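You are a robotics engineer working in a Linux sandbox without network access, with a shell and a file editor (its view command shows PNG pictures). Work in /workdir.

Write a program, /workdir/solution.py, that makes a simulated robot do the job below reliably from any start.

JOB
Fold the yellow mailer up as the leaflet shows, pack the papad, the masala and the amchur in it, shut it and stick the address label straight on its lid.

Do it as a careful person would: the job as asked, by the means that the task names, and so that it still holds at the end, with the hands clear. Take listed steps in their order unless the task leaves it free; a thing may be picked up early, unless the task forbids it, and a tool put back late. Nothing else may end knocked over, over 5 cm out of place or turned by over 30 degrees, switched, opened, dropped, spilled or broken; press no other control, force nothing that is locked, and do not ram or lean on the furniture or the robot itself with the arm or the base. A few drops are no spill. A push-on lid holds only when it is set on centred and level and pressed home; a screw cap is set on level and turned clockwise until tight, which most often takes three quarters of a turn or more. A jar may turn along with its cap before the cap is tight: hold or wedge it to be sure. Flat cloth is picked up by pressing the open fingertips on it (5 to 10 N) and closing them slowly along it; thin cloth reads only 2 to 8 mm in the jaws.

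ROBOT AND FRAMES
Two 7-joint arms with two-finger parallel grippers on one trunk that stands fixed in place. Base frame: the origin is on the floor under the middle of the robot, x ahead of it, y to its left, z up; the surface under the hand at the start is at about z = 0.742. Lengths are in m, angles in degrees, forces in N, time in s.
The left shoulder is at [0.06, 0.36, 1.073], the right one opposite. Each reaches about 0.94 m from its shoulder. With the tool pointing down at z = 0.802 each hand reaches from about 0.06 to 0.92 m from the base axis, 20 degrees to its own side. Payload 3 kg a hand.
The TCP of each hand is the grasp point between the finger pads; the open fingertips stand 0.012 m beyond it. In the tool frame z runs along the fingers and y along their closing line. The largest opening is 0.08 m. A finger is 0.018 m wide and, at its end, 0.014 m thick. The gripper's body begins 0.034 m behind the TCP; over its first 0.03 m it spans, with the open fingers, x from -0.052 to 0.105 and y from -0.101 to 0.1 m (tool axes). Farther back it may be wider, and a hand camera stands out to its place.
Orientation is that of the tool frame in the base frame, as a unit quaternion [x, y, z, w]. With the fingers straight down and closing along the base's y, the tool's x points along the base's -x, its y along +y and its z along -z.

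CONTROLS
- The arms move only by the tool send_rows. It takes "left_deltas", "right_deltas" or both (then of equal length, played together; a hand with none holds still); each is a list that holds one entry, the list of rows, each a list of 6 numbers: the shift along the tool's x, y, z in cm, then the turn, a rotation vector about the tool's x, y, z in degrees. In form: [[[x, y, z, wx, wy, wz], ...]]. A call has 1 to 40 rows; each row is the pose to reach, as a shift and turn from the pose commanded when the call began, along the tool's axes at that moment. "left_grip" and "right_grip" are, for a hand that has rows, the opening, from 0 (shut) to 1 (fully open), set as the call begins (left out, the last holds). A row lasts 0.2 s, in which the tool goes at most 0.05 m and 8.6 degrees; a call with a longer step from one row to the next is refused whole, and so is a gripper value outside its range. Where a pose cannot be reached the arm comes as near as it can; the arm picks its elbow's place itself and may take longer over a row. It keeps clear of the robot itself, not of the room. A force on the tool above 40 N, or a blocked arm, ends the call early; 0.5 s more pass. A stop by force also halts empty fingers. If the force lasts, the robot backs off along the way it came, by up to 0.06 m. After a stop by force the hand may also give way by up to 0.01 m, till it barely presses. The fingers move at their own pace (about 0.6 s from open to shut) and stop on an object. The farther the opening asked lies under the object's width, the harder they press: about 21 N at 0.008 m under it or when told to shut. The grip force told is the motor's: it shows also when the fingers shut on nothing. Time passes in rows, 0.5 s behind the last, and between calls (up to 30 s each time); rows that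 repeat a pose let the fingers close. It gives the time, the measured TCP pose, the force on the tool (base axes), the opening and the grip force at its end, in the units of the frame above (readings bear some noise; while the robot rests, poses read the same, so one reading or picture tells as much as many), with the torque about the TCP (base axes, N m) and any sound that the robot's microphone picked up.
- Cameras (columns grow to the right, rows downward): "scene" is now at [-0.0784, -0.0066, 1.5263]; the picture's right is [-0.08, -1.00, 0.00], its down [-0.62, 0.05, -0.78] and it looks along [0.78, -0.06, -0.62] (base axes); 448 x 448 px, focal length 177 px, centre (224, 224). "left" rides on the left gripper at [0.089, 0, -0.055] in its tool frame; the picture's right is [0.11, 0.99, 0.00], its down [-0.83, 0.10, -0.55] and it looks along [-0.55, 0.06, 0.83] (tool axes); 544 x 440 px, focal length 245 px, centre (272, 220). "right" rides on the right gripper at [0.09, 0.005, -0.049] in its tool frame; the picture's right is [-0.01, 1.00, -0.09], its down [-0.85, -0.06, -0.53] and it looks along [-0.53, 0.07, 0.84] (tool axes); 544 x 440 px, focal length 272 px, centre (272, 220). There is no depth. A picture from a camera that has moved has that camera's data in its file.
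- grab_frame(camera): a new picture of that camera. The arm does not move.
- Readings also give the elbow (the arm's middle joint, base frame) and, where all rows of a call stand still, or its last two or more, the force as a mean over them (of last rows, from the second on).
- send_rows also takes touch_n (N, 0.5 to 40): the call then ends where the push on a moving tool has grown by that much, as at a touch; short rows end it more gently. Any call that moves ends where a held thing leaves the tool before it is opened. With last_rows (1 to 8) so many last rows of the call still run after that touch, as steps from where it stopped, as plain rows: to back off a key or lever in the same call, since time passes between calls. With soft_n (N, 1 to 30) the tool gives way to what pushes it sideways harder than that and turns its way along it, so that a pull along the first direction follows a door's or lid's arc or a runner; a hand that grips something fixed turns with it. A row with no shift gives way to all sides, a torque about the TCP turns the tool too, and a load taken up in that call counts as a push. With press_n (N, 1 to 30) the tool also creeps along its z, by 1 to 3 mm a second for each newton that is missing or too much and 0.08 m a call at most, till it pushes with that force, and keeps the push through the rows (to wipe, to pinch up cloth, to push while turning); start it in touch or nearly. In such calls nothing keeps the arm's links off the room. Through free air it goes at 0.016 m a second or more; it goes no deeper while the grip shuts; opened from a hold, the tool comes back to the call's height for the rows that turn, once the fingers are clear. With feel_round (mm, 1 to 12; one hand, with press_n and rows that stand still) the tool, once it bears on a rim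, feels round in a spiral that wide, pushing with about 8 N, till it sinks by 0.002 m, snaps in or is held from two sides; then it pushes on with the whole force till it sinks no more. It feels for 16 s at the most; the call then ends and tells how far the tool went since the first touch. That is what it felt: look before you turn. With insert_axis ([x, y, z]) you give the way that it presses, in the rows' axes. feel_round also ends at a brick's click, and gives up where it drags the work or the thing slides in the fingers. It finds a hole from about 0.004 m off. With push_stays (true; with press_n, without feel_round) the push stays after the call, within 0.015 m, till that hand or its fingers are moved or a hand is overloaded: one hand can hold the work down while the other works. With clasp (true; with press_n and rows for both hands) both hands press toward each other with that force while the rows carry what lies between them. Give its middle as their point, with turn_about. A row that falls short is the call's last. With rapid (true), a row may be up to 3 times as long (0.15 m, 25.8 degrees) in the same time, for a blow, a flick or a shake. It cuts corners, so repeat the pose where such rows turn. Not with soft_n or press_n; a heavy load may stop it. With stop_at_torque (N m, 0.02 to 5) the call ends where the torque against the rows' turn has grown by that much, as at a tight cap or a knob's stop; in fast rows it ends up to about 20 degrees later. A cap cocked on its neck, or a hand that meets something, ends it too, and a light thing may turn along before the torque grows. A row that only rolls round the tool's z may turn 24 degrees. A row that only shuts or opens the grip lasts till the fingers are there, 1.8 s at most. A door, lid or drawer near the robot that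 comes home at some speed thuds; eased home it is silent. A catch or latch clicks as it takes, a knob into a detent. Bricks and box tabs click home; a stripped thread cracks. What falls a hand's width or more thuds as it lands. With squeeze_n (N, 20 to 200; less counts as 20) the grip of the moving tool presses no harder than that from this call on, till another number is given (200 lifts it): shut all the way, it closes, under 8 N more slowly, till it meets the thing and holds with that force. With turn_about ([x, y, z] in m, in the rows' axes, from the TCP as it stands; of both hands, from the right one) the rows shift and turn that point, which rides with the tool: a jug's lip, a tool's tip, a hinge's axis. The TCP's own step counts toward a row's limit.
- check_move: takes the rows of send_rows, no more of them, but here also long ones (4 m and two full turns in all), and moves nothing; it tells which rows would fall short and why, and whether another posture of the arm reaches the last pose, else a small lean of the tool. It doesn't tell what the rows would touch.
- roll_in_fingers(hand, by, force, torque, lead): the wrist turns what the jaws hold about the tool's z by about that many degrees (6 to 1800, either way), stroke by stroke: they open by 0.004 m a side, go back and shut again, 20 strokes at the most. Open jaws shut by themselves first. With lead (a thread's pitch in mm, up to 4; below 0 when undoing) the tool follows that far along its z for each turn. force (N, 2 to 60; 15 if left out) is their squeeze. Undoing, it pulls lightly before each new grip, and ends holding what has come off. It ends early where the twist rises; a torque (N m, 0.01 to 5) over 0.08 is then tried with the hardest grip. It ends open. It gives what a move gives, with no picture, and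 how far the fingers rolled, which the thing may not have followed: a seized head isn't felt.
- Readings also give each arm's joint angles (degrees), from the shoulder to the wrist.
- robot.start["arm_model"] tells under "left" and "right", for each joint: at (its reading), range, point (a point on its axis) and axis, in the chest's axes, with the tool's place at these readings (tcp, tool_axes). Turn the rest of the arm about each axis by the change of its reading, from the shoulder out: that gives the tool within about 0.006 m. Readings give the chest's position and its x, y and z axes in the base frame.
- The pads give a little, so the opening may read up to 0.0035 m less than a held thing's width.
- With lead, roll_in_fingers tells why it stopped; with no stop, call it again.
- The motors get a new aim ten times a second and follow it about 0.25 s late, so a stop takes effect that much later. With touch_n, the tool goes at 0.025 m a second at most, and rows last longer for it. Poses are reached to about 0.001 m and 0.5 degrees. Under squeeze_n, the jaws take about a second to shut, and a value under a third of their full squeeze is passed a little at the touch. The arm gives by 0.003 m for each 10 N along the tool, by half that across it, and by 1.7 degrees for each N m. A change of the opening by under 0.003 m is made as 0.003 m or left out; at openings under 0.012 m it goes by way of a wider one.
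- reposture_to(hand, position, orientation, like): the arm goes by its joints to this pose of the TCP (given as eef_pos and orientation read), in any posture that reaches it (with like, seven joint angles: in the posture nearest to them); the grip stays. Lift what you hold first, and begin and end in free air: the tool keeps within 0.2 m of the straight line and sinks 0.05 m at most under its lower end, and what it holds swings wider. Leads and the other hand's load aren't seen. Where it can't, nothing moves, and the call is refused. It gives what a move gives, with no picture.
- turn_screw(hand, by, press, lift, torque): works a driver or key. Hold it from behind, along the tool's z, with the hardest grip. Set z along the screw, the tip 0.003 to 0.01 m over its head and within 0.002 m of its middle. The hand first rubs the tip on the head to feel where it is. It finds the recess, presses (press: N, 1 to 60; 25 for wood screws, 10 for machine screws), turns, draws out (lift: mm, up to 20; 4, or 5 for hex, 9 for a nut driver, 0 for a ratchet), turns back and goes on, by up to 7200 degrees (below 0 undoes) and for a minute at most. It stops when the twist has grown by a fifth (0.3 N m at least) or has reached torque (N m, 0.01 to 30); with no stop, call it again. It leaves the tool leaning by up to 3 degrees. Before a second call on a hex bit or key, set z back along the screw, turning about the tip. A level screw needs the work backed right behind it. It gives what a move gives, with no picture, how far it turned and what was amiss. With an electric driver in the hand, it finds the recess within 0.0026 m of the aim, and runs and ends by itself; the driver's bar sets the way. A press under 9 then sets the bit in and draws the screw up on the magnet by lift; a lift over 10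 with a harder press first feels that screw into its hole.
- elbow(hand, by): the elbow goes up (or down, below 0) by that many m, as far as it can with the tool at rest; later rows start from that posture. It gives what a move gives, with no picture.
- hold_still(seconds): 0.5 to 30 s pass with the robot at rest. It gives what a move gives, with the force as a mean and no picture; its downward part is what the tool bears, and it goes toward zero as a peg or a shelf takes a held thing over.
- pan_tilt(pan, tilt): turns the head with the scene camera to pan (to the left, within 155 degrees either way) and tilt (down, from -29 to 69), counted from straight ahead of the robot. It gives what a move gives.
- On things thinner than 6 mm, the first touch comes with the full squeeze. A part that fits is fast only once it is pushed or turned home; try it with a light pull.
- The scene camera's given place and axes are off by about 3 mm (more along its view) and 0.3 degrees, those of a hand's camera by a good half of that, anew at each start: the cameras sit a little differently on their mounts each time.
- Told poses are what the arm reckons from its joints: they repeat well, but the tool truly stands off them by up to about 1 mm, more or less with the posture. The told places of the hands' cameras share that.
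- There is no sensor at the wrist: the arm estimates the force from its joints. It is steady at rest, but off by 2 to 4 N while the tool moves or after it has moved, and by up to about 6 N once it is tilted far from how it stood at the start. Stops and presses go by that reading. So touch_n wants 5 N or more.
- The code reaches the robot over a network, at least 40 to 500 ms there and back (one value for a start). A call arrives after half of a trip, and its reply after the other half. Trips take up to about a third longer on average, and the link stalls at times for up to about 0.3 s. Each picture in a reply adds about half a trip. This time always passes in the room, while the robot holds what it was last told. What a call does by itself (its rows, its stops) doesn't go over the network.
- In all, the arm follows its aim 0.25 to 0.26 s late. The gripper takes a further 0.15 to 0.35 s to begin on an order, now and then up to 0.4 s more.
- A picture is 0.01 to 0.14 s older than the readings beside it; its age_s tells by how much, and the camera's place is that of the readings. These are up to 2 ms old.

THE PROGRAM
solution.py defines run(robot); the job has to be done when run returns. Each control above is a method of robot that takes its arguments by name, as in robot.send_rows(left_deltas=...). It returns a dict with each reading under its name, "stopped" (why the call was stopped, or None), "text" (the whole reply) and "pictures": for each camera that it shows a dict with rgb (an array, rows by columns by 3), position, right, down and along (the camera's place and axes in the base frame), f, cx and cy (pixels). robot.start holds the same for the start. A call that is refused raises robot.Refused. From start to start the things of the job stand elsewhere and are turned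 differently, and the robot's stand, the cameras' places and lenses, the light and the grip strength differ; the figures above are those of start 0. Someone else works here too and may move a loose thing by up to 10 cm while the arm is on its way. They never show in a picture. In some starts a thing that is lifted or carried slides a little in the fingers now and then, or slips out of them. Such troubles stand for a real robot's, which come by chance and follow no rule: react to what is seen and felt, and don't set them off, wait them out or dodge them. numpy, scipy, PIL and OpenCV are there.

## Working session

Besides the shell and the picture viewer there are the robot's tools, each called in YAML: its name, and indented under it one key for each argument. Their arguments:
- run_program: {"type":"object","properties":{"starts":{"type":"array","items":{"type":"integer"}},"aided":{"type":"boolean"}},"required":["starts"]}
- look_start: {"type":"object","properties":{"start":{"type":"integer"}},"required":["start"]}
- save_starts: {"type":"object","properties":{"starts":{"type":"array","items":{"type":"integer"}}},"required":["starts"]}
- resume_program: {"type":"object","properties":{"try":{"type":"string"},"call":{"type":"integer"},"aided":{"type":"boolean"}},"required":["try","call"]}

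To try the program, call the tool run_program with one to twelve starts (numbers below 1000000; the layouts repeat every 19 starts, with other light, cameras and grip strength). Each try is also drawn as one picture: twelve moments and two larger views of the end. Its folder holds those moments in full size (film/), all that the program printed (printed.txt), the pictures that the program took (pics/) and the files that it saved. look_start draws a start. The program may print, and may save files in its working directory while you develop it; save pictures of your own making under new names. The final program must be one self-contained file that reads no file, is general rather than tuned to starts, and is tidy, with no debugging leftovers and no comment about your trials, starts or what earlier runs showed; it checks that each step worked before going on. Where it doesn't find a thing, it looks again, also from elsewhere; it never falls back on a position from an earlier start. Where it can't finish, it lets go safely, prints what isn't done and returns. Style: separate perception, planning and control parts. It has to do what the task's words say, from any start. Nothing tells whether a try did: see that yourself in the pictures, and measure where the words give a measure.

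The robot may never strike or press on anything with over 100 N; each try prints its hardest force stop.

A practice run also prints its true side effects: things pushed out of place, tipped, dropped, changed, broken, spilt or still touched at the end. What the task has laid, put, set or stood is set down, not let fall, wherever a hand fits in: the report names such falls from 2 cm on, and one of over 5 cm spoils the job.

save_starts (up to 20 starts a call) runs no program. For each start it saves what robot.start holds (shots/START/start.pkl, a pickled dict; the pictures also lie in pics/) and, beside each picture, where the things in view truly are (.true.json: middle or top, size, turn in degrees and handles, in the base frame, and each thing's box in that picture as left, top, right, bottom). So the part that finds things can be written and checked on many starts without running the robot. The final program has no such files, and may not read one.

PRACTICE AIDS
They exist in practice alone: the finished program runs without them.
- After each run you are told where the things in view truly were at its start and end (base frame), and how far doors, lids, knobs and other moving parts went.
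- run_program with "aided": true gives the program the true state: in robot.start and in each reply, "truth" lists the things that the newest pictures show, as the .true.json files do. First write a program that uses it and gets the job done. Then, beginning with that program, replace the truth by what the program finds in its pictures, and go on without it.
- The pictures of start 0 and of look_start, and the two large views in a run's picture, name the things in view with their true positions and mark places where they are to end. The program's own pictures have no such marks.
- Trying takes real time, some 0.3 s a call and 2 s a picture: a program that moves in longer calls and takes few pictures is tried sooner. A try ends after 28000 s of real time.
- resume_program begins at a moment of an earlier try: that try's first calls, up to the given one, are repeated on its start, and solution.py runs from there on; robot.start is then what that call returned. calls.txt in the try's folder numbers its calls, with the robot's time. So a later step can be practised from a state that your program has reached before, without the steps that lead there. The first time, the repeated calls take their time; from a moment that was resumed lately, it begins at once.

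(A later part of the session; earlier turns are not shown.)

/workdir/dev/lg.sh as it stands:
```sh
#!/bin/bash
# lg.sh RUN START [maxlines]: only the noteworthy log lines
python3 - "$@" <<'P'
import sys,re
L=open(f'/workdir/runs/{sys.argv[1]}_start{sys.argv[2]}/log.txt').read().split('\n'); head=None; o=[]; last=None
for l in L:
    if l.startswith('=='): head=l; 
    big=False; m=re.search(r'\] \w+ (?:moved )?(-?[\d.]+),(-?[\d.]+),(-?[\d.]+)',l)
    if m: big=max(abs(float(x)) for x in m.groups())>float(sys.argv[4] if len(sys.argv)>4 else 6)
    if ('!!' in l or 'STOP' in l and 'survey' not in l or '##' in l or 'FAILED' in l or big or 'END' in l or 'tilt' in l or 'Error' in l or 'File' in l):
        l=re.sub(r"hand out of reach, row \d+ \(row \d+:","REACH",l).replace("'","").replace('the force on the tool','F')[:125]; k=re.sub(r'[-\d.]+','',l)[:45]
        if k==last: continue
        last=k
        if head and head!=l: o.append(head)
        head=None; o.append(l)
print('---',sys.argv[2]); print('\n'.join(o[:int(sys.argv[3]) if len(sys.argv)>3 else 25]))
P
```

run_program:
  starts: [57,58,67,68,69,70]
  aided: true

```text
start 57: the program ran to its end; ended at 1050 s after 586 calls; force stops 2, the hardest at 46 N; side effects: none; picture: runs/080_start57/film.png
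truly, at the start (base frame, m): yellow mailer middle [0.52, -0.26, 0.744], turned -100.0 degrees; papad middle [0.598, 0.066, 0.751], turned 90.0 degrees; yellow mailer inside top [0.524, -0.261, 0.745], turned -100.0 degrees; masala middle [0.573, 0.168, 0.752], turned -62.0 degrees; amchur middle [0.802, -0.16, 0.753], turned -111.0 degrees; address label middle [0.692, -0.547, 0.818], turned -119.0 degrees; yellow mailer right front ear middle [0.418, -0.358, 0.744], turned to -0.0 degrees (shut 90.0, open 0.0); yellow mailer right wall top middle [0.491, -0.418, 0.744], turned to -0.0 degrees (shut 90.0, open 0.0); yellow mailer right outer wall middle [0.497, -0.384, 0.744], turned to -0.0 degrees (shut 90.0, open 0.0); yellow mailer right inner wall middle [0.485, -0.452, 0.744], turned to -0.0 degrees (shut 90.0, open 0.0); yellow mailer front wall middle [0.438, -0.245, 0.744], turned to -0.0 degrees (shut 90.0, open 0.0); yellow mailer right back ear middle [0.58, -0.387, 0.744], turned to 0.0 degrees (shut 90.0, open 0.0); yellow mailer left inner wall middle [0.555, -0.069, 0.744], turned to -0.0 degrees (shut 90.0, open 0.0); yellow mailer left front ear middle [0.46, -0.133, 0.744], turned to -0.0 degrees (shut 90.0, open 0.0); yellow mailer back wall middle [0.603, -0.275, 0.744], turned to -0.0 degrees (shut 90.0, open 0.0); yellow mailer left wall top middle [0.549, -0.102, 0.744], turned to -0.0 degrees (shut 90.0, open 0.0)
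truly, at the end (base frame, m): yellow mailer middle [0.589, -0.093, 0.744], turned -73.0 degrees; address label middle [0.596, -0.12, 0.806], turned -73.0 degrees; yellow mailer left wall top middle [0.562, -0.006, 0.807], turned to 78.3 degrees (shut 90.0, open 0.0); yellow mailer left lid wing middle [0.565, -0.013, 0.781], turned to 89.1 degrees (shut 90.0, open 0.0); yellow mailer left outer wall middle [0.561, -0.002, 0.776], turned to 89.7 degrees (shut 90.0, open 0.0); yellow mailer left inner wall middle [0.563, -0.009, 0.778], turned to 100.9 degrees (shut 90.0, open 0.0); yellow mailer right lid wing middle [0.614, -0.173, 0.781], turned to 88.8 degrees (shut 90.0, open 0.0); yellow mailer right front ear middle [0.587, -0.192, 0.774], turned to 82.5 degrees (shut 90.0, open 0.0); yellow mailer right back ear middle [0.645, -0.175, 0.773], turned to 79.3 degrees (shut 90.0, open 0.0); yellow mailer right inner wall middle [0.646, -0.279, 0.744], turned to 0.1 degrees (shut 90.0, open 0.0); yellow mailer right wall top middle [0.636, -0.247, 0.744], turned to -0.2 degrees (shut 90.0, open 0.0); yellow mailer lid middle [0.589, -0.093, 0.804], turned to 91.4 degrees (shut 90.0, open 0.0); yellow mailer right outer wall middle [0.626, -0.213, 0.744], turned to 0.0 degrees (shut 90.0, open 0.0); yellow mailer front wall middle [0.538, -0.108, 0.775], turned to 89.1 degrees (shut 90.0, open 0.0); yellow mailer tuck flap middle [0.541, -0.108, 0.774], turned to 88.2 degrees (shut 90.0, open 0.0); yellow mailer back wall middle [0.638, -0.078, 0.776], turned to 91.2 degrees (shut 90.0, open 0.0)
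truly, parts that move: yellow mailer right front ear turns from 90 (shut) to 0 (open) degrees: -0 at the start, -12.7 to 140.1 on the way, 82.5 at the end; yellow mailer right wall top turns from 90 (shut) to 0 (open) degrees: -0 at the start, -0.2 to 0.5 on the way, -0.2 at the end; yellow mailer right outer wall turns from 90 (shut) to 0 (open) degrees: -0 at the start, -1.6 to 0.6 on the way, 0 at the end; yellow mailer right inner wall turns from 90 (shut) to 0 (open) degrees: -0 at the start, -0 to 0.7 on the way, 0.1 at the end; yellow mailer front wall turns from 90 (shut) to 0 (open) degrees: -0 at the start, -0 to 141 on the way, 89.1 at the end; yellow mailer right back ear turns from 90 (shut) to 0 (open) degrees: 0 at the start, -7.3 to 135.7 on the way, 79.3 at the end; yellow mailer left inner wall turns from 90 (shut) to 0 (open) degrees: -0 at the start, -0 to 131.6 on the way, 100.9 at the end; yellow mailer left front ear turns from 90 (shut) to 0 (open) degrees: -0 at the start, -12.7 to 138.9 on the way, 89.5 at the end

start 58: the program ran to its end; ended at 957 s after 482 calls; force stops 0; side effects: none; picture: runs/080_start58/film.png
truly, at the start (base frame, m): yellow mailer middle [0.55, -0.05, 0.743], turned -104.0 degrees; papad middle [0.538, 0.202, 0.75], turned 65.0 degrees; yellow mailer inside top [0.555, -0.051, 0.744], turned -104.0 degrees; masala middle [0.59, 0.313, 0.751], turned -50.0 degrees; amchur middle [0.7, 0.273, 0.751], turned 118.0 degrees; address label middle [0.724, -0.361, 0.817], turned -104.0 degrees; yellow mailer right back ear middle [0.606, -0.176, 0.743], turned to 0.0 degrees (shut 90.0, open 0.0); yellow mailer right lid wing middle [0.692, -0.189, 0.743], turned to 0.0 degrees (shut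 90.0, open 0.0); yellow mailer right outer wall middle [0.521, -0.166, 0.743], turned to -0.0 degrees (shut 90.0, open 0.0); yellow mailer back wall middle [0.634, -0.071, 0.743], turned to -0.0 degrees (shut 90.0, open 0.0); yellow mailer right wall top middle [0.512, -0.2, 0.743], turned to -0.0 degrees (shut 90.0, open 0.0); yellow mailer right inner wall middle [0.504, -0.233, 0.743], turned to -0.0 degrees (shut 90.0, open 0.0); yellow mailer lid middle [0.716, -0.092, 0.743], turned to -0.0 degrees (shut 90.0, open 0.0); yellow mailer right front ear middle [0.442, -0.135, 0.743], turned to -0.0 degrees (shut 90.0, open 0.0); yellow mailer tuck flap middle [0.794, -0.112, 0.743], turned to -0.0 degrees (shut 90.0, open 0.0); yellow mailer front wall middle [0.467, -0.029, 0.743], turned to 0.0 degrees (shut 90.0, open 0.0)
truly, at the end (base frame, m): yellow mailer middle [0.566, 0.039, 0.743], turned -59.0 degrees; papad middle [0.594, 0.001, 0.753], turned -149.0 degrees; yellow mailer inside top [0.57, 0.041, 0.744], turned -59.0 degrees; masala middle [0.543, 0.078, 0.754], turned 31.0 degrees; amchur middle [0.569, 0.036, 0.754], turned -149.0 degrees; address label middle [0.724, -0.361, 0.817], turned -104.0 degrees; yellow mailer left lid wing middle [0.557, 0.151, 0.859], turned to -0.7 degrees (shut 90.0, open 0.0); yellow mailer tuck flap middle [0.604, 0.062, 0.94], turned to -0.0 degrees (shut 90.0, open 0.0); yellow mailer right lid wing middle [0.628, -0.012, 0.858], turned to 92.6 degrees (shut 90.0, open 0.0); yellow mailer left wall top middle [0.522, 0.111, 0.807], turned to 80.5 degrees (shut 90.0, open 0.0); yellow mailer right wall top middle [0.61, -0.034, 0.807], turned to 80.6 degrees (shut 90.0, open 0.0); yellow mailer lid middle [0.609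, 0.065, 0.859], turned to 3.3 degrees (shut 90.0, open 0.0); yellow mailer left outer wall middle [0.52, 0.114, 0.775], turned to 89.6 degrees (shut 90.0, open 0.0); yellow mailer left inner wall middle [0.524, 0.108, 0.776], turned to 98.7 degrees (shut 90.0, open 0.0); yellow mailer right front ear middle [0.584, -0.049, 0.773], turned to 89.5 degrees (shut 90.0, open 0.0); yellow mailer right outer wall middle [0.612, -0.036, 0.775], turned to 89.6 degrees (shut 90.0, open 0.0)
truly, parts that move: yellow mailer right back ear turns from 90 (shut) to 0 (open) degrees: 0 at the start, -6.4 to 136.2 on the way, 89.5 at the end; yellow mailer right lid wing turns from 90 (shut) to 0 (open) degrees: 0 at the start, 0 to 156.6 on the way, 92.6 at the end; yellow mailer right outer wall turns from 90 (shut) to 0 (open) degrees: -0 at the start, -0.9 to 90.4 on the way, 89.6 at the end; yellow mailer back wall turns from 90 (shut) to 0 (open) degrees: -0 at the start, -0 to 90.5 on the way, 90.5 at the end; yellow mailer right wall top turns from 90 (shut) to 0 (open) degrees: -0 at the start, -0.2 to 99.2 on the way, 80.6 at the end; yellow mailer right inner wall turns from 90 (shut) to 0 (open) degrees: -0 at the start, -0 to 101.1 on the way, 98.7 at the end; yellow mailer lid turns from 90 (shut) to 0 (open) degrees: -0 at the start, -0 to 16.9 on the way, 3.3 at the end; yellow mailer right front ear turns from 90 (shut) to 0 (open) degrees: -0 at the start, -11.5 to 138.9 on the way, 89.5 at the end

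start 67: the program ran to its end; ended at 1111 s after 557 calls; force stops 0; side effects: none; picture: runs/080_start67/film.png
truly, at the start (base frame, m): yellow mailer middle [0.453, -0.186, 0.732], turned -55.0 degrees; papad middle [0.606, 0.092, 0.739], turned 74.0 degrees; yellow mailer inside top [0.457, -0.184, 0.734], turned -55.0 degrees; masala middle [0.515, 0.133, 0.741], turned -119.0 degrees; amchur middle [0.669, 0.17, 0.741], turned 61.0 degrees; address label middle [0.511, -0.513, 0.806], turned -91.0 degrees; yellow mailer right front ear middle [0.446, -0.32, 0.732], turned to -0.0 degrees (shut 90.0, open 0.0); yellow mailer right outer wall middle [0.52, -0.281, 0.732], turned to -0.0 degrees (shut 90.0, open 0.0); yellow mailer right wall top middle [0.539, -0.308, 0.732], turned to -0.0 degrees (shut 90.0, open 0.0); yellow mailer right inner wall middle [0.558, -0.335, 0.732], turned to -0.0 degrees (shut 90.0, open 0.0); yellow mailer front wall middle [0.384, -0.235, 0.732], turned to 0.0 degrees (shut 90.0, open 0.0); yellow mailer left lid wing middle [0.536, -0.011, 0.732], turned to 0.0 degrees (shut 90.0, open 0.0); yellow mailer tuck flap middle [0.656, -0.043, 0.732], turned to -0.0 degrees (shut 90.0, open 0.0); label feeder middle [0.556, -0.514, 0.768], turned -91.0 degrees; yellow mailer right back ear middle [0.582, -0.224, 0.732], turned to 0.0 degrees (shut 90.0, open 0.0); yellow mailer back wall middle [0.523, -0.137, 0.732], turned to -0.0 degrees (shut 90.0, open 0.0)
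truly, at the end (base frame, m): address label middle [0.474, -0.073, 0.792], turned -74.0 degrees; yellow mailer left wall top middle [0.444, 0.025, 0.794], turned to 78.7 degrees (shut 90.0, open 0.0); yellow mailer right wall top middle [0.491, -0.132, 0.793], turned to 94.0 degrees (shut 90.0, open 0.0); yellow mailer left lid wing middle [0.448, 0.017, 0.768], turned to 91.6 degrees (shut 90.0, open 0.0); yellow mailer left outer wall middle [0.443, 0.029, 0.763], turned to 89.6 degrees (shut 90.0, open 0.0); yellow mailer left inner wall middle [0.445, 0.022, 0.765], turned to 100.4 degrees (shut 90.0, open 0.0); yellow mailer right lid wing middle [0.489, -0.122, 0.768], turned to 92.7 degrees (shut 90.0, open 0.0); yellow mailer right outer wall middle [0.492, -0.135, 0.763], turned to 89.6 degrees (shut 90.0, open 0.0); yellow mailer right inner wall middle [0.49, -0.128, 0.763], turned to 85.3 degrees (shut 90.0, open 0.0); yellow mailer lid middle [0.468, -0.053, 0.791], turned to 91.5 degrees (shut 90.0, open 0.0); yellow mailer front wall middle [0.415, -0.069, 0.762], turned to 89.4 degrees (shut 90.0, open 0.0); yellow mailer tuck flap middle [0.418, -0.068, 0.762], turned to 88.1 degrees (shut 90.0, open 0.0); yellow mailer back wall middle [0.519, -0.038, 0.763], turned to 91.0 degrees (shut 90.0, open 0.0); label feeder middle [0.556, -0.514, 0.768], turned -91.0 degrees; mailer leaflet middle [0.846, -0.23, 0.864], turned -102.0 degrees
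truly, parts that move: yellow mailer right front ear turns from 90 (shut) to 0 (open) degrees: -0 at the start, -9.7 to 139.1 on the way, 89.5 at the end; yellow mailer right outer wall turns from 90 (shut) to 0 (open) degrees: -0 at the start, -0.9 to 90.4 on the way, 89.6 at the end; yellow mailer right wall top turns from 90 (shut) to 0 (open) degrees: -0 at the start, -0.2 to 94.9 on the way, 94 at the end; yellow mailer right inner wall turns from 90 (shut) to 0 (open) degrees: -0 at the start, -0 to 112.5 on the way, 85.3 at the end; yellow mailer front wall turns from 90 (shut) to 0 (open) degrees: 0 at the start, 0 to 139.4 on the way, 89.4 at the end; yellow mailer left lid wing turns from 90 (shut) to 0 (open) degrees: 0 at the start, -1.5 to 154 on the way, 91.6 at the end; yellow mailer tuck flap turns from 90 (shut) to 0 (open) degrees: -0 at the start, -0 to 125.2 on the way, 88.1 at the end; yellow mailer right back ear turns from 90 (shut) to 0 (open) degrees: 0 at the start, -6.2 to 133.6 on the way, 89.5 at the end

start 68: the program ran to its end; ended at 1213 s after 582 calls; force stops 0; side effects: none; picture: runs/080_start68/film.png
truly, at the start (base frame, m): yellow mailer middle [0.6, -0.261, 0.74], turned 27.0 degrees; papad middle [0.69, 0.031, 0.748], turned 87.0 degrees; yellow mailer inside top [0.599, -0.257, 0.741], turned 27.0 degrees; masala middle [0.817, 0.105, 0.749], turned -166.0 degrees; amchur middle [0.78, -0.087, 0.748], turned 135.0 degrees; address label middle [0.629, -0.625, 0.814], turned -101.0 degrees; yellow mailer right lid wing middle [0.614, -0.074, 0.74], turned to 0.0 degrees (shut 90.0, open 0.0); yellow mailer left inner wall middle [0.442, -0.341, 0.74], turned to -0.0 degrees (shut 90.0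, open 0.0); yellow mailer right back ear middle [0.66, -0.142, 0.74], turned to 0.0 degrees (shut 90.0, open 0.0); yellow mailer left wall top middle [0.47, -0.327, 0.74], turned to -0.0 degrees (shut 90.0, open 0.0); yellow mailer tuck flap middle [0.494, -0.05, 0.74], turned to -0.0 degrees (shut 90.0, open 0.0); yellow mailer left outer wall middle [0.497, -0.313, 0.74], turned to -0.0 degrees (shut 90.0, open 0.0); yellow mailer lid middle [0.528, -0.118, 0.74], turned to -0.0 degrees (shut 90.0, open 0.0); yellow mailer left back ear middle [0.469, -0.238, 0.74], turned to 0.0 degrees (shut 90.0, open 0.0); yellow mailer left front ear middle [0.541, -0.38, 0.74], turned to -0.0 degrees (shut 90.0, open 0.0); yellow mailer back wall middle [0.564, -0.188, 0.74], turned to -0.0 degrees (shut 90.0, open 0.0)
truly, at the end (base frame, m): address label middle [0.592, -0.083, 0.795], turned -82.0 degrees; yellow mailer right wall top middle [0.598, -0.146, 0.796], turned to 84.3 degrees (shut 90.0, open 0.0); yellow mailer left wall top middle [0.577, 0.021, 0.796], turned to 86.8 degrees (shut 90.0, open 0.0); yellow mailer right lid wing middle [0.598, -0.137, 0.773], turned to 92.0 degrees (shut 90.0, open 0.0); yellow mailer right outer wall middle [0.598, -0.149, 0.768], turned to 89.5 degrees (shut 90.0, open 0.0); yellow mailer right inner wall middle [0.597, -0.142, 0.769], turned to 94.9 degrees (shut 90.0, open 0.0); yellow mailer left lid wing middle [0.579, 0.013, 0.773], turned to 90.9 degrees (shut 90.0, open 0.0); yellow mailer left outer wall middle [0.576, 0.024, 0.768], turned to 89.5 degrees (shut 90.0, open 0.0); yellow mailer left inner wall middle [0.577, 0.017, 0.769], turned to 92.4 degrees (shut 90.0, open 0.0); yellow mailer lid middle [0.588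, -0.062, 0.793], turned to 91.5 degrees (shut 90.0, open 0.0); yellow mailer front wall middle [0.534, -0.069, 0.767], turned to 89.4 degrees (shut 90.0, open 0.0); yellow mailer tuck flap middle [0.537, -0.069, 0.766], turned to 88.0 degrees (shut 90.0, open 0.0); yellow mailer back wall middle [0.639, -0.056, 0.768], turned to 91.1 degrees (shut 90.0, open 0.0); mailer leaflet middle [0.948, -0.305, 0.871], turned -98.0 degrees
truly, parts that move: yellow mailer right lid wing turns from 90 (shut) to 0 (open) degrees: 0 at the start, 0 to 154.5 on the way, 92 at the end; yellow mailer left inner wall turns from 90 (shut) to 0 (open) degrees: -0 at the start, -0 to 130.5 on the way, 92.4 at the end; yellow mailer right back ear turns from 90 (shut) to 0 (open) degrees: 0 at the start, -6.5 to 136 on the way, 89.5 at the end; yellow mailer left wall top turns from 90 (shut) to 0 (open) degrees: -0 at the start, -0.1 to 87 on the way, 86.8 at the end; yellow mailer tuck flap turns from 90 (shut) to 0 (open) degrees: -0 at the start, -0 to 127.7 on the way, 88 at the end; yellow mailer left outer wall turns from 90 (shut) to 0 (open) degrees: -0 at the start, -0 to 90.5 on the way, 89.5 at the end; yellow mailer lid turns from 90 (shut) to 0 (open) degrees: -0 at the start, -0 to 91.5 on the way, 91.5 at the end; yellow mailer left back ear turns from 90 (shut) to 0 (open) degrees: 0 at the start, -6.5 to 136.8 on the way, 89.5 at the end

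start 69: the program ran to its end; ended at 1330 s after 691 calls; force stops 0; side effects: none; picture: runs/080_start69/film.png
truly, at the start (base frame, m): yellow mailer middle [0.499, 0.002, 0.74], turned -89.0 degrees; papad middle [0.478, 0.264, 0.748], turned 58.0 degrees; yellow mailer inside top [0.503, 0.002, 0.742], turned -89.0 degrees; masala middle [0.614, 0.383, 0.749], turned -118.0 degrees; amchur middle [0.48, 0.421, 0.749], turned 93.0 degrees; address label middle [0.695, -0.302, 0.814], turned -103.0 degrees; yellow mailer right outer wall middle [0.503, -0.12, 0.74], turned to -0.0 degrees (shut 90.0, open 0.0); yellow mailer right back ear middle [0.579, -0.11, 0.74], turned to 0.0 degrees (shut 90.0, open 0.0); yellow mailer right wall top middle [0.503, -0.15, 0.74], turned to -0.0 degrees (shut 90.0, open 0.0); yellow mailer back wall middle [0.578, 0.004, 0.74], turned to -0.0 degrees (shut 90.0, open 0.0); yellow mailer right inner wall middle [0.504, -0.179, 0.74], turned to 0.0 degrees (shut 90.0, open 0.0); yellow mailer right front ear middle [0.426, -0.114, 0.74], turned to -0.0 degrees (shut 90.0, open 0.0); yellow mailer right lid wing middle [0.657, -0.097, 0.74], turned to 0.0 degrees (shut 90.0, open 0.0); yellow mailer front wall middle [0.422, 0.0, 0.74], turned to 0.0 degrees (shut 90.0, open 0.0); yellow mailer lid middle [0.654, 0.006, 0.74], turned to -0.0 degrees (shut 90.0, open 0.0); yellow mailer left back ear middle [0.573, 0.118, 0.74], turned to 0.0 degrees (shut 90.0, open 0.0)
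truly, at the end (base frame, m): address label middle [0.491, -0.057, 0.793], turned -84.0 degrees; yellow mailer right wall top middle [0.499, -0.126, 0.794], turned to 94.0 degrees (shut 90.0, open 0.0); yellow mailer left wall top middle [0.478, 0.057, 0.794], turned to 92.8 degrees (shut 90.0, open 0.0); yellow mailer right lid wing middle [0.499, -0.118, 0.772], turned to 89.8 degrees (shut 90.0, open 0.0); yellow mailer right outer wall middle [0.5, -0.129, 0.767], turned to 89.5 degrees (shut 90.0, open 0.0); yellow mailer left lid wing middle [0.48, 0.049, 0.772], turned to 88.8 degrees (shut 90.0, open 0.0); yellow mailer left outer wall middle [0.477, 0.06, 0.767], turned to 89.5 degrees (shut 90.0, open 0.0); yellow mailer right inner wall middle [0.499, -0.122, 0.767], turned to 85.2 degrees (shut 90.0, open 0.0); yellow mailer left inner wall middle [0.478, 0.053, 0.768], turned to 86.5 degrees (shut 90.0, open 0.0); yellow mailer lid middle [0.489, -0.035, 0.792], turned to 91.5 degrees (shut 90.0, open 0.0); yellow mailer front wall middle [0.437, -0.041, 0.767], turned to 89.3 degrees (shut 90.0, open 0.0); yellow mailer tuck flap middle [0.44, -0.04, 0.766], turned to 88.0 degrees (shut 90.0, open 0.0); yellow mailer back wall middle [0.539, -0.029, 0.767], turned to 91.2 degrees (shut 90.0, open 0.0); label feeder middle [0.739, -0.311, 0.776], turned -103.0 degrees
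truly, parts that move: yellow mailer right outer wall turns from 90 (shut) to 0 (open) degrees: -0 at the start, -0.9 to 90.5 on the way, 89.5 at the end; yellow mailer right back ear turns from 90 (shut) to 0 (open) degrees: 0 at the start, -7.5 to 135.8 on the way, 89.4 at the end; yellow mailer right wall top turns from 90 (shut) to 0 (open) degrees: -0 at the start, -0.2 to 94.9 on the way, 94 at the end; yellow mailer back wall turns from 90 (shut) to 0 (open) degrees: -0 at the start, -0 to 91.4 on the way, 91.2 at the end; yellow mailer right inner wall turns from 90 (shut) to 0 (open) degrees: 0 at the start, 0 to 111 on the way, 85.2 at the end; yellow mailer right front ear turns from 90 (shut) to 0 (open) degrees: -0 at the start, -10.3 to 140.6 on the way, 89.4 at the end; yellow mailer right lid wing turns from 90 (shut) to 0 (open) degrees: 0 at the start, 0 to 151 on the way, 89.8 at the end; yellow mailer front wall turns from 90 (shut) to 0 (open) degrees: 0 at the start, 0 to 139.6 on the way, 89.3 at the end

start 70: the program ran to its end; ended at 1082 s after 603 calls; force stops 1, the hardest at 47 N; side effects: the hand isn't clear of parcel label; picture: runs/080_start70/film.png
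truly, at the start (base frame, m): yellow mailer middle [0.721, -0.013, 0.733], turned 64.0 degrees; papad middle [0.802, 0.337, 0.741], turned 59.0 degrees; yellow mailer inside top [0.717, -0.012, 0.735], turned 64.0 degrees; masala middle [0.71, 0.343, 0.742], turned -147.0 degrees; amchur middle [0.718, 0.251, 0.742], turned -22.0 degrees; address label middle [0.636, -0.282, 0.807], turned -111.0 degrees; yellow mailer left back ear middle [0.605, -0.074, 0.733], turned to 0.0 degrees (shut 90.0, open 0.0); yellow mailer left lid wing middle [0.537, -0.03, 0.733], turned to 0.0 degrees (shut 90.0, open 0.0); yellow mailer left inner wall middle [0.646, -0.17, 0.733], turned to 0.0 degrees (shut 90.0, open 0.0); yellow mailer left wall top middle [0.659, -0.143, 0.733], turned to -0.0 degrees (shut 90.0, open 0.0); yellow mailer left outer wall middle [0.672, -0.116, 0.733], turned to -0.0 degrees (shut 90.0, open 0.0); label feeder middle [0.678, -0.298, 0.769], turned -111.0 degrees; yellow mailer back wall middle [0.649, 0.021, 0.733], turned to -0.0 degrees (shut 90.0, open 0.0); yellow mailer lid middle [0.578, 0.055, 0.733], turned to -0.0 degrees (shut 90.0, open 0.0); yellow mailer left front ear middle [0.746, -0.142, 0.733], turned to -0.0 degrees (shut 90.0, open 0.0); yellow mailer tuck flap middle [0.511, 0.087, 0.733], turned to -0.0 degrees (shut 90.0, open 0.0)
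truly, at the end (base frame, m): address label middle [0.75, -0.082, 0.975], turned 64.0 degrees; yellow mailer left wall top middle [0.685, 0.181, 0.788], turned to 83.0 degrees (shut 90.0, open 0.0); yellow mailer right wall top middle [0.726, 0.021, 0.788], turned to 93.6 degrees (shut 90.0, open 0.0); yellow mailer left lid wing middle [0.687, 0.174, 0.769], turned to 89.2 degrees (shut 90.0, open 0.0); yellow mailer right lid wing middle [0.724, 0.03, 0.769], turned to 90.3 degrees (shut 90.0, open 0.0); yellow mailer left outer wall middle [0.684, 0.185, 0.761], turned to 89.5 degrees (shut 90.0, open 0.0); yellow mailer left inner wall middle [0.686, 0.178, 0.762], turned to 96.2 degrees (shut 90.0, open 0.0); yellow mailer right outer wall middle [0.727, 0.018, 0.761], turned to 89.5 degrees (shut 90.0, open 0.0); yellow mailer lid middle [0.706, 0.102, 0.788], turned to 88.4 degrees (shut 90.0, open 0.0); yellow mailer tuck flap middle [0.657, 0.089, 0.765], turned to 91.2 degrees (shut 90.0, open 0.0); yellow mailer front wall middle [0.654, 0.088, 0.76], turned to 89.3 degrees (shut 90.0, open 0.0); label feeder middle [0.678, -0.298, 0.769], turned -111.0 degrees; mailer leaflet middle [1.093, -0.07, 0.864], turned -95.0 degrees
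truly, parts that move: yellow mailer left back ear turns from 90 (shut) to 0 (open) degrees: 0 at the start, -6.6 to 135.9 on the way, 89.5 at the end; yellow mailer left lid wing turns from 90 (shut) to 0 (open) degrees: 0 at the start, -1.4 to 150.7 on the way, 89.2 at the end; yellow mailer left inner wall turns from 90 (shut) to 0 (open) degrees: 0 at the start, 0 to 129.9 on the way, 96.2 at the end; yellow mailer left wall top turns from 90 (shut) to 0 (open) degrees: -0 at the start, -0.1 to 83.1 on the way, 83 at the end; yellow mailer left outer wall turns from 90 (shut) to 0 (open) degrees: -0 at the start, -0 to 90.6 on the way, 89.5 at the end; yellow mailer back wall turns from 90 (shut) to 0 (open) degrees: -0 at the start, -0 to 91.4 on the way, 91.1 at the end; yellow mailer lid turns from 90 (shut) to 0 (open) degrees: -0 at the start, -0 to 88.4 on the way, 88.4 at the end; yellow mailer left front ear turns from 90 (shut) to 0 (open) degrees: -0 at the start, -11 to 138.4 on the way, 89.5 at the end
```

```bash
cd /workdir && for s in 57 58 67 68 69 70; do dev/lg.sh 080 $s 30; cat runs/080_start$s/printed.txt | grep -i "while\|not done" | cut -c1-200; done
```

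```text
--- 57
== 10 @248 t=496 roll_side
[299] ## [clicks+3, lock+14] heard click
[300] STOP [roll_side+22] in row 2 (right hand): F passed its limit at 40
!! While trying to roll the left wall over: stopped in row 2 (right hand): F passed its limit at 40 N (the readin
== 11 @308 t=591 roll_side
!! While trying to roll the right wall over: the right wall does not click home
== 18 @508 t=916 tuck
[518] STOP [tuck+7] in row 7 (right hand): the held thing left the tool; the commanded 
== 19 @528 t=953 turn_box
[539] watch -11.6,1.5,-0.2 q0.51 rfe=82/90 rbe=79/90 lr=78/90 li=101/90 rr=-0/90 ri=0/90 ro=0/90
== 20 @539 t=969 take_label
[553] STOP [take_label+18] in row 1 (right hand): F passed its limit at 46
== 23 @586 t=1049 END
--- 58
== 10 @234 t=524 roll_side
[271] ## [clicks+3, lock+15] heard click
== 16 @427 t=870 fold_wing
!! While trying to fold in the left wing: found nothing to hold down
FAILED fold in the left wing
--- 67
== 10 @232 t=502 roll_side
[281] ## [clicks+3, lock+14] heard click
== 23 @557 t=1110 END
--- 68
== 10 @258 t=588 roll_side
[292] ## [clicks+3, lock+15] heard click
== 11 @300 t=665 roll_side
[331] STOP [clicks+3, lock+14] in row 4 (right hand): the held thing left the tool; the commanded 
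[333] ## [clicks+3, lock+15] heard click
== 18 @504 t=1049 tuck
[514] STOP [tuck+7] in row 13 (right hand): the held thing left the tool; the commanded
== 19 @524 t=1091 turn_box
[535] watch -0.9,-0.8,12.7 q0.71 rr=84/90 ri=95/90
== 20 @535 t=1110 take_label
[541] ready -1.0,-1.1,12.7 q0.70 rr=84/90 ri=95/90
== 23 @582 t=1211 END
--- 69
== 10 @209 t=443 roll_side
[232] STOP [roll_side+12] in row 5 (left hand): the held thing left the tool; the commanded p
[266] ## [lock+20, roll_side+18] heard click
!! While trying to roll the left wall over: the left wall does not click home
== 11 @397 t=824 roll_side
[432] ## [clicks+3, lock+15] heard click
== 12 @440 t=894 pack
[456] STOP [pack+6] in row 5 (left hand): the held thing left the tool; the commanded p
!! While trying to pack the papad: stopped in row 5 (left hand): the held thing left the tool; the commanded pose is now the 
== 18 @627 t=1212 tuck
[636] STOP [tuck+7] in row 8 (right hand): the held thing left the tool; the commanded 
== 23 @691 t=1330 END
--- 70
== 10 @285 t=554 roll_side
[320] ## [clicks+3, lock+15] heard click
== 11 @328 t=620 roll_side
[359] STOP [clicks+3, lock+15] in row 7 (right hand): the held thing left the tool; the commanded 
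[359] ## [clicks+3, lock+15] heard click
== 20 @550 t=990 take_label
[562] STOP [take_label+18] in row 2 (right hand): F passed its limit at 47
[565] ## [take_label+19] right REACH joint 2, 7 at its end (1 is at the shoulder); short by 0.001 m and 4.0 degrees)
!! While trying to take the label: an arm does not reach
!! While trying to take the label: the label is not where it was
FAILED take the label
```

```bash
cd /workdir && python3 dev/calls.py 080_57 248 385 lr | cut -c1-170; sed -n '/== 10/,/== 13/p' runs/080_start57/log.txt | cut -c1-170
```

```text
L/2 94.7 W/2 52.8 H 63.2
249 reposture+5 l:-180.0,-27.3,270.1 F0,1,-0 w79.6/0 r:179.0,-33.7,270.0 F2,-1,0 w79.9/0 lbe=80 lfe=82 rbe=80 rfe=83
250 ready+5 l:-230.0,-40.5,119.8 F0,1,1 w79.6/0 r:229.7,-40.1,119.9 F0,-1,1 w79.9/0
254 hold_wall+2 l:-230.0,-40.5,120.0 F-1,1,1 w79.6/0 r:100.6,-39.7,62.3 F1,-0,1 w79.9/0 b=81 f=81
255 bear+9 l:-230.0,-40.5,120.0 F-1,1,1 w79.6/0 r:100.7,-39.8,60.5 F1,0,1 w79.9/0
256 bear+9 l:-230.0,-40.5,120.0 F-1,1,1 w79.6/0 r:100.6,-40.0,57.5 F1,-0,3 w79.9/0
257 bear+9 l:-230.0,-40.6,120.0 F-1,1,1 w79.6/0 r:100.5,-40.1,56.7 F1,-2,6 w79.9/0
258 hold_wall+4 l:-230.0,-40.6,120.0 F-1,1,1 w79.6/0 r:100.7,-37.1,57.0 F2,-3,6 w79.9/0 f=84
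259 bear+9 l:-230.0,-40.7,120.1 F-1,1,1 w79.6/0 r:100.4,-36.3,56.6 F2,-4,15 w79.9/0
260 bear+9 l:-230.1,-40.8,120.2 F-1,1,1 w79.6/0 r:100.4,-36.1,56.3 F3,-4,22 w79.9/0
264 feel_table+2 l:-272.1,-22.5,-2.9 F-0,2,0 w50.8/0 r:100.7,-35.6,56.3 F3,-4,23 w79.9/0
265 feel_table+6 l:-271.9,-22.0,0.6 F-0,1,0 w50.8/0 r:100.7,-35.6,56.3 F3,-4,22 w79.9/0
266 feel_edge+4 l:-264.2,-22.3,0.9 F-4,2,2 w50.0/0 r:100.7,-35.6,56.3 F3,-4,22 w79.9/0
267 roll_side+11 l:-211.6,-22.1,41.5 F-1,3,2 w50.4/0 r:100.7,-35.5,56.3 F3,-3,22 w79.9/0 li=70 lt=11
268 roll_side+11 l:-154.8,-22.3,85.5 F-2,2,1 w50.4/0 r:100.8,-35.7,56.2 F3,-4,22 w79.9/0 li=67 lo=43
269 roll_side+11 l:-83.2,-22.4,78.3 F-1,2,3 w50.8/0 r:100.7,-35.8,56.2 F3,-4,22 w79.9/0 lbe=88 lfe=88 li=70 lo=84 lt=13
270 roll_side+11 l:-78.2,-22.5,71.1 F-1,0,2 w50.8/0 r:100.7,-35.6,56.2 F2,-3,21 w79.9/0 li=79 lo=87
271 roll_side+11 l:-77.0,-22.1,53.2 F-1,1,3 w50.8/0 r:100.6,-35.7,56.2 F2,-3,22 w79.9/0 lbe=90 li=99 lo=90
272 roll_side+11 l:-80.0,-22.3,31.0 F-1,1,2 w50.8/1 r:100.6,-35.7,56.2 F2,-3,21 w79.9/1 b=78 li=123
273 roll_side+12 l:-81.9,-22.3,31.0 F3,2,0 w28.4/2 r:100.6,-35.6,56.2 F2,-3,22 w79.9/0 li=132 lt=17
274 roll_side+15 l:-81.9,-22.3,31.1 F2,2,0 w28.1/2 r:100.6,-30.9,56.6 F2,-3,22 w79.9/0 f=89
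275 clicks+3 l:-91.7,-22.2,29.8 F1,2,0 w8.6/44 r:100.7,-30.6,56.6 F2,-3,22 w79.9/0 li=123 lt=57
276 lock+12 l:-90.7,-22.7,29.4 F2,1,0 w13.0/2 r:100.6,-30.7,56.6 F2,-3,22 w79.9/0 lfe=90 lt=52
277 clicks+3 l:-94.4,-22.8,27.0 F10,0,7 w13.7/4 r:100.5,-30.6,56.6 F1,-2,22 w79.9/0 lt=58
278 clicks+3 l:-94.1,-22.2,21.6 F5,-1,20 w13.3/2 r:100.5,-30.7,56.7 F1,-2,22 w79.9/0 li=120 lt=60
279 clicks+3 l:-97.6,-24.3,22.5 F8,1,-2 w14.0/5 r:98.8,-30.4,56.6 F-1,-3,22 w79.9/0 M-4,0 t0
280 clicks+3 l:-97.0,-23.8,21.2 F1,-4,19 w13.0/2 r:98.4,-30.5,56.6 F-2,-2,21 w79.9/0 M-4,0 t0 li=117 lt=62
281 clicks+3 l:-97.5,-23.4,22.0 F5,0,-2 w13.7/4 r:98.5,-30.4,56.5 F-2,-3,22 w79.9/0 M-4,0 t0
282 clicks+3 l:-96.7,-23.3,20.9 F-4,-4,21 w13.0/0 r:98.3,-30.5,56.6 F-1,-2,21 w79.9/0 M-4,1 t0 li=114 lt=66
283 clicks+3 l:-98.3,-24.1,22.1 F9,0,-2 w14.0/5 r:98.3,-30.5,56.6 F-2,-3,22 w79.9/0 M-5,1 t0
284 clicks+3 l:-97.5,-24.1,20.5 F0,-4,21 w13.0/1 r:98.1,-30.5,56.5 F-2,-2,21 w79.9/0 M-5,1 t0 li=112 lt=68
285 clicks+3 l:-98.1,-23.9,22.6 F9,1,-5 w13.7/5 r:98.6,-30.4,56.6 F-2,-3,22 w79.9/0 M-5,1 t0 li=114 lt=66
286 clicks+3 l:-97.9,-23.2,20.6 F0,-2,18 w13.3/3 r:97.9,-30.4,56.5 F-3,-2,21 w79.9/1 M-5,1 t0 li=111 lt=69
287 clicks+3 l:-98.8,-24.5,22.8 F11,-0,-2 w14.0/6 r:98.2,-30.3,56.7 F-3,-3,23 w79.9/0 M-6,0 t1
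288 clicks+3 l:-98.8,-23.9,20.5 F-0,-4,19 w13.7/5 r:97.3,-30.5,56.8 F-4,-2,22 w79.9/0 M-6,0 t0
289 lock+19 l:-98.8,-23.6,20.6 F0,2,4 w18.7/0 r:97.3,-30.2,56.7 F-4,-2,21 w79.9/0 M-6,1 t0 lt=67
290 lock+20 l:-92.6,-22.1,29.4 F1,0,-0 w18.7/1 r:97.4,-30.2,56.7 F-4,-2,22 w79.9/0 M-6,1 t0 lt=56
291 clicks+3 l:-93.9,-21.0,29.2 F-4,3,-1 w8.6/44 r:99.8,-30.4,56.6 F0,-2,21 w79.9/0 M-3,1 t0 li=120 lt=59
292 lock+12 l:-93.4,-22.5,29.6 F1,0,-0 w14.0/0 r:99.8,-30.4,56.6 F0,-2,21 w79.9/0 M-3,1 t0 li=117
293 clicks+3 l:-97.8,-22.3,27.1 F10,1,6 w14.8/4 r:99.5,-30.3,56.6 F-1,-0,21 w79.9/0 M-4,1 t0 li=119 lt=61
294 clicks+3 l:-97.3,-22.1,20.7 F4,-1,18 w14.0/2 r:99.4,-30.5,56.6 F-0,-1,21 w79.9/0 M-4,1 t0 li=109 lt=71
295 clicks+3 l:-100.1,-23.8,22.5 F9,1,-2 w15.1/5 r:98.2,-30.2,56.8 F-2,-2,21 w79.9/0 M-6,0 t0
296 clicks+3 l:-99.3,-23.0,20.1 F2,-3,19 w14.0/1 r:97.6,-30.7,56.4 F-3,-2,20 w79.9/0 M-6,1 t0 li=104 lt=76
297 clicks+3 l:-99.6,-22.6,21.8 F6,0,-3 w14.8/3 r:98.0,-30.6,56.5 F-2,-2,21 w79.9/0 M-6,1 t0 li=107 lt=73
298 clicks+3 l:-99.3,-22.7,19.5 F1,-3,18 w14.0/0 r:97.6,-30.8,56.4 F-3,-2,20 w79.9/0 M-6,1 t0 li=101 lt=79
299 clicks+3 l:-100.2,-23.7,22.0 F8,1,-2 w14.8/5 r:98.1,-30.5,56.6 F-4,-2,21 w79.9/0 M-7,0 t1 CLICK
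300 roll_side+22 l:-102.3,-22.3,21.7 F-3,2,-0 w36.0/0 r:96.2,-29.6,57.3 F0,-0,1 w79.9/0 M-6,1 t0 STOP
301 withdraw+6 l:-100.4,-22.4,92.3 F-2,1,1 w36.0/0 r:98.0,-30.5,56.7 F0,-0,3 w79.9/0 M-4,-1 t0
302 withdraw+6 l:-100.1,-22.3,212.2 F0,1,1 w36.0/0 r:97.2,-30.9,176.3 F2,-1,-1 w79.9/0 M-4,-1 t0
303 withdraw+11 l:-100.1,-22.3,211.8 F0,1,-0 w36.0/0 r:179.1,-33.7,270.0 F-1,-1,-1 w79.9/0 M-4,-1 t0 b=88
304 withdraw+11 l:-178.2,-26.4,270.2 F-0,1,-1 w79.6/0 r:179.3,-33.9,269.8 F1,-0,-1 w79.9/0 M-4,-1 t0
305 watch+6 l:-178.2,-26.7,270.6 F-0,2,1 w79.6/0 r:179.3,-33.9,269.9 F1,-0,-1 w79.9/0 M-4,-1 t0
309 reposture+5 l:-177.1,-17.3,270.5 F-1,4,1 w79.6/0 r:181.6,-41.3,269.7 F1,-2,-0 w79.9/0
310 ready+5 l:-230.2,-40.5,119.5 F-2,1,2 w79.6/0 r:231.2,-40.8,120.4 F1,-0,1 w79.9/0
314 hold_wall+2 l:-100.3,-36.0,61.7 F-0,0,0 w79.6/0 r:232.1,-40.8,120.6 F1,0,-0 w79.9/0
315 bear+9 l:-100.3,-36.0,59.7 F-0,-1,0 w79.6/0 r:232.1,-40.8,120.5 F1,0,-0 w79.9/0
316 bear+9 l:-100.4,-36.1,57.0 F-1,0,1 w79.6/0 r:232.1,-40.8,120.5 F1,0,-0 w79.9/0
317 bear+9 l:-100.2,-35.9,56.5 F-1,1,3 w79.6/0 r:232.1,-40.8,120.6 F1,0,-0 w79.9/0
318 bear+9 l:-100.0,-35.7,56.1 F-3,0,8 w79.6/0 r:232.0,-40.9,120.6 F1,0,-0 w79.9/0
319 hold_wall+4 l:-100.0,-34.1,56.2 F-3,-1,9 w79.6/0 r:232.0,-40.9,120.7 F1,0,-0 w79.9/0
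320 bear+9 l:-99.9,-33.9,55.8 F-2,-0,14 w79.6/1 r:231.9,-41.0,120.7 F1,0,-0 w79.9/0
321 bear+9 l:-99.8,-33.8,55.2 F-5,-1,21 w79.6/0 r:231.9,-41.0,120.8 F1,0,0 w79.9/0
325 feel_table+2 l:-99.9,-34.0,55.1 F-4,-1,20 w79.6/0 r:274.1,-22.8,0.5 F2,-3,7 w50.0/0
326 feel_edge+4 l:-99.9,-34.0,55.1 F-4,-1,20 w79.6/1 r:264.7,-23.0,2.0 F2,-1,-0 w50.0/0
327 roll_side+11 l:-99.8,-33.8,55.2 F-5,-1,19 w79.6/0 r:214.2,-23.3,42.5 F4,1,-1 w50.0/0
328 roll_side+11 l:-99.8,-33.7,55.2 F-4,-1,18 w79.6/0 r:156.1,-23.1,84.9 F2,-1,-0 w50.0/0
329 roll_side+11 l:-99.7,-33.6,55.2 F-4,-1,19 w79.6/0 r:85.1,-23.3,77.0 F4,-1,1 w50.0/0 f=90
330 roll_side+11 l:-99.6,-33.7,55.2 F-4,-1,19 w79.6/0 r:81.2,-23.1,69.5 F1,-2,0 w50.0/0
331 roll_side+11 l:-99.6,-33.7,55.2 F-5,-1,19 w79.6/0 r:79.3,-22.8,51.2 F0,-0,1 w50.0/0
332 roll_side+11 l:-99.5,-33.7,55.2 F-4,-1,19 w79.6/0 r:83.4,-22.4,29.6 F1,-0,-1 w50.0/0
333 roll_side+12 l:-99.5,-33.7,55.2 F-4,-1,19 w79.6/0 r:85.0,-22.7,30.6 F1,-0,0 w28.1/0
334 leave_wall+1 l:-230.3,-39.4,119.8 F-1,1,-0 w79.6/0 r:85.8,-22.8,30.0 F-0,1,-1 w28.1/0
335 clicks+3 l:-230.2,-39.6,119.9 F-1,1,-0 w79.6/0 r:93.7,-22.5,29.8 F-2,-1,4 w2.9/44 M1,-4 t0 rfe=88
336 roll_side+19 l:-230.0,-39.6,119.8 F-2,1,1 w79.6/0 r:147.7,-23.2,86.8 F1,0,1 w50.0/0 M-6,-3 t0 rfe=83
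337 withdraw+6 l:-230.2,-39.5,119.8 F-1,1,1 w79.6/0 r:146.6,-22.6,156.6 F2,1,-2 w50.0/0 M-6,-3 t0
338 withdraw+6 l:-229.5,-39.7,240.2 F1,1,-0 w79.6/0 r:145.8,-23.1,257.7 F1,-0,-2 w50.0/0 M-6,-3 t0
339 withdraw+11 l:-229.8,-39.9,240.2 F1,1,1 w79.6/0 r:178.3,-40.5,269.4 F2,0,-0 w79.9/0 M-6,-3 t0
340 withdraw+11 l:-181.7,-19.2,269.3 F-0,2,0 w79.6/0 r:178.2,-40.8,269.7 F2,-1,-1 w79.9/0 M-6,-3 t0
341 watch+6 l:-181.7,-19.4,269.4 F-0,1,1 w79.6/0 r:178.3,-40.9,269.7 F2,-1,-1 w79.9/0 M-6,-3 t0
345 reposture+5 l:-176.5,-12.4,269.4 F-1,1,0 w79.6/0 r:182.9,-40.8,270.1 F1,-1,0 w79.9/0
346 ready+5 l:-230.0,-40.4,120.0 F0,1,1 w79.6/0 r:229.4,-39.5,119.8 F0,-1,2 w79.9/0
350 pack+3 l:-230.4,-40.2,120.1 F1,1,1 w79.6/0 r:290.1,-39.7,120.1 F-1,-1,0 w79.9/0
351 pack+4 l:-218.6,98.9,124.7 F0,-0,1 w79.6/0 r:290.2,-39.8,120.0 F2,-0,0 w79.9/0
352 find_carton+5 l:-189.5,177.0,127.1 F-1,0,0 w79.6/0 r:290.2,-39.8,120.0 F2,-0,-1 w79.9/0
354 take+5 l:-194.1,185.1,100.3 F1,1,2 w79.6/0 r:290.2,-39.6,119.9 F3,-1,-0 w79.9/0
356 take+5 l:-194.1,185.5,40.6 F1,3,0 w79.6/0 r:290.3,-39.7,120.0 F2,-1,0 w79.9/0
358 take+11 l:-194.2,187.1,28.4 F-0,1,0 w60.8/0 r:290.2,-39.7,120.0 F2,-1,0 w79.9/0
359 take+12 l:-194.4,186.7,10.5 F-0,-0,1 w60.8/0 r:290.2,-39.7,119.9 F2,-1,0 w79.9/0
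360 take+14 l:-194.3,186.8,10.5 F-1,-0,0 w38.9/17 r:290.2,-39.7,120.0 F2,-1,0 w79.9/0
361 pack+6 l:-180.0,-55.8,108.8 F-1,1,-1 w38.9/17 r:290.2,-39.8,120.0 F1,0,-0 w79.9/0
365 pack+10 l:37.1,-5.9,23.1 F0,1,-1 w38.9/17 r:289.9,-40.0,120.0 F1,-0,-1 w79.9/0
366 let_go+2 l:37.0,-5.6,23.2 F0,1,-0 w44.6/0 r:289.9,-40.0,119.9 F1,-0,-1 w79.9/0
367 pack+17 l:36.8,-26.1,123.9 F0,1,2 w44.6/0 r:289.9,-40.1,120.0 F1,-1,-0 w79.9/0
368 pack+18 l:-230.0,-39.3,119.7 F2,2,-1 w79.6/0 r:289.8,-39.9,120.0 F1,-1,-0 w79.9/0
369 watch+6 l:-181.6,-15.5,269.7 F-0,0,2 w79.6/0 r:177.1,-43.5,270.0 F3,1,-0 w79.9/0
373 ready+5 l:-229.8,-40.4,119.7 F-1,1,2 w79.6/0 r:229.8,-39.7,119.7 F1,-0,1 w79.9/0
377 pack+3 l:-230.4,-40.7,119.9 F-1,1,2 w79.6/0 r:290.8,-39.5,120.2 F-1,-1,1 w79.9/0
378 pack+4 l:-300.3,101.2,124.9 F0,1,1 w79.6/0 r:290.4,-39.3,120.2 F0,-1,1 w79.9/0
379 find_carton+5 l:-142.4,257.7,126.7 F-2,2,-0 w79.6/0 r:290.6,-39.5,120.3 F1,-1,1 w79.9/0
381 take+5 l:-141.1,251.3,100.1 F1,2,2 w79.6/0 r:290.5,-39.5,120.1 F1,-0,0 w79.9/0
383 take+5 l:-140.7,251.2,40.3 F0,0,1 w79.6/0 r:290.5,-39.5,120.2 F1,0,0 w79.9/0
385 take+11 l:-140.9,251.6,28.6 F-1,1,0 w59.8/0 r:290.4,-39.6,120.2 F1,0,0 w79.9/0
== 10 @248 t=496 roll_side
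[253] ready 0.1,0.5,0.1 q0.72
[263] roll_side 0.4,0.7,0.2 q0.70
  table 0.0
  edge 0.3
[299] ## ['clicks+3', 'lock+14'] heard click
[300] STOP ['roll_side+22'] in row 2 (right hand): the force on the tool passed its limit at 40
!! While trying to roll the left wall over: stopped in row 2 (right hand): the force on the tool passed its limit at 40 N (the readin
[308] watch -0.4,0.7,-0.6 q0.70 lr=78/90 li=101/90 lo=90/90
== 11 @308 t=591 roll_side
[313] ready 0.1,-0.2,-0.3 q0.69 lr=78/90 li=101/90
[324] roll_side -0.1,-0.4,-0.3 q0.74 lr=78/90 li=101/90
  table 0.0
  edge -0.1
!! While trying to roll the right wall over: the right wall does not click home
[344] watch -0.1,-0.2,0.5 q0.64 rfe=83/90 rbe=79/90 lr=78/90 li=101/90 ro=90/90
== 12 @344 t=645 pack
[349] ready -0.5,-0.3,0.5 q0.58 rfe=83/90 rbe=79/90 lr=78/90 li=101/90 rr=-0/90 ri=0/90 ro=0/90
[364] pack -0.8,-0.7,0.5 q0.60 lr=78/90 li=101/90 rr=-0/90 ri=0/90
[372] watch 0.3,-0.1,0.5 q0.65 rfe=83/90 rbe=79/90 lr=78/90 li=101/90
== 13 @372 t=691 pack
```

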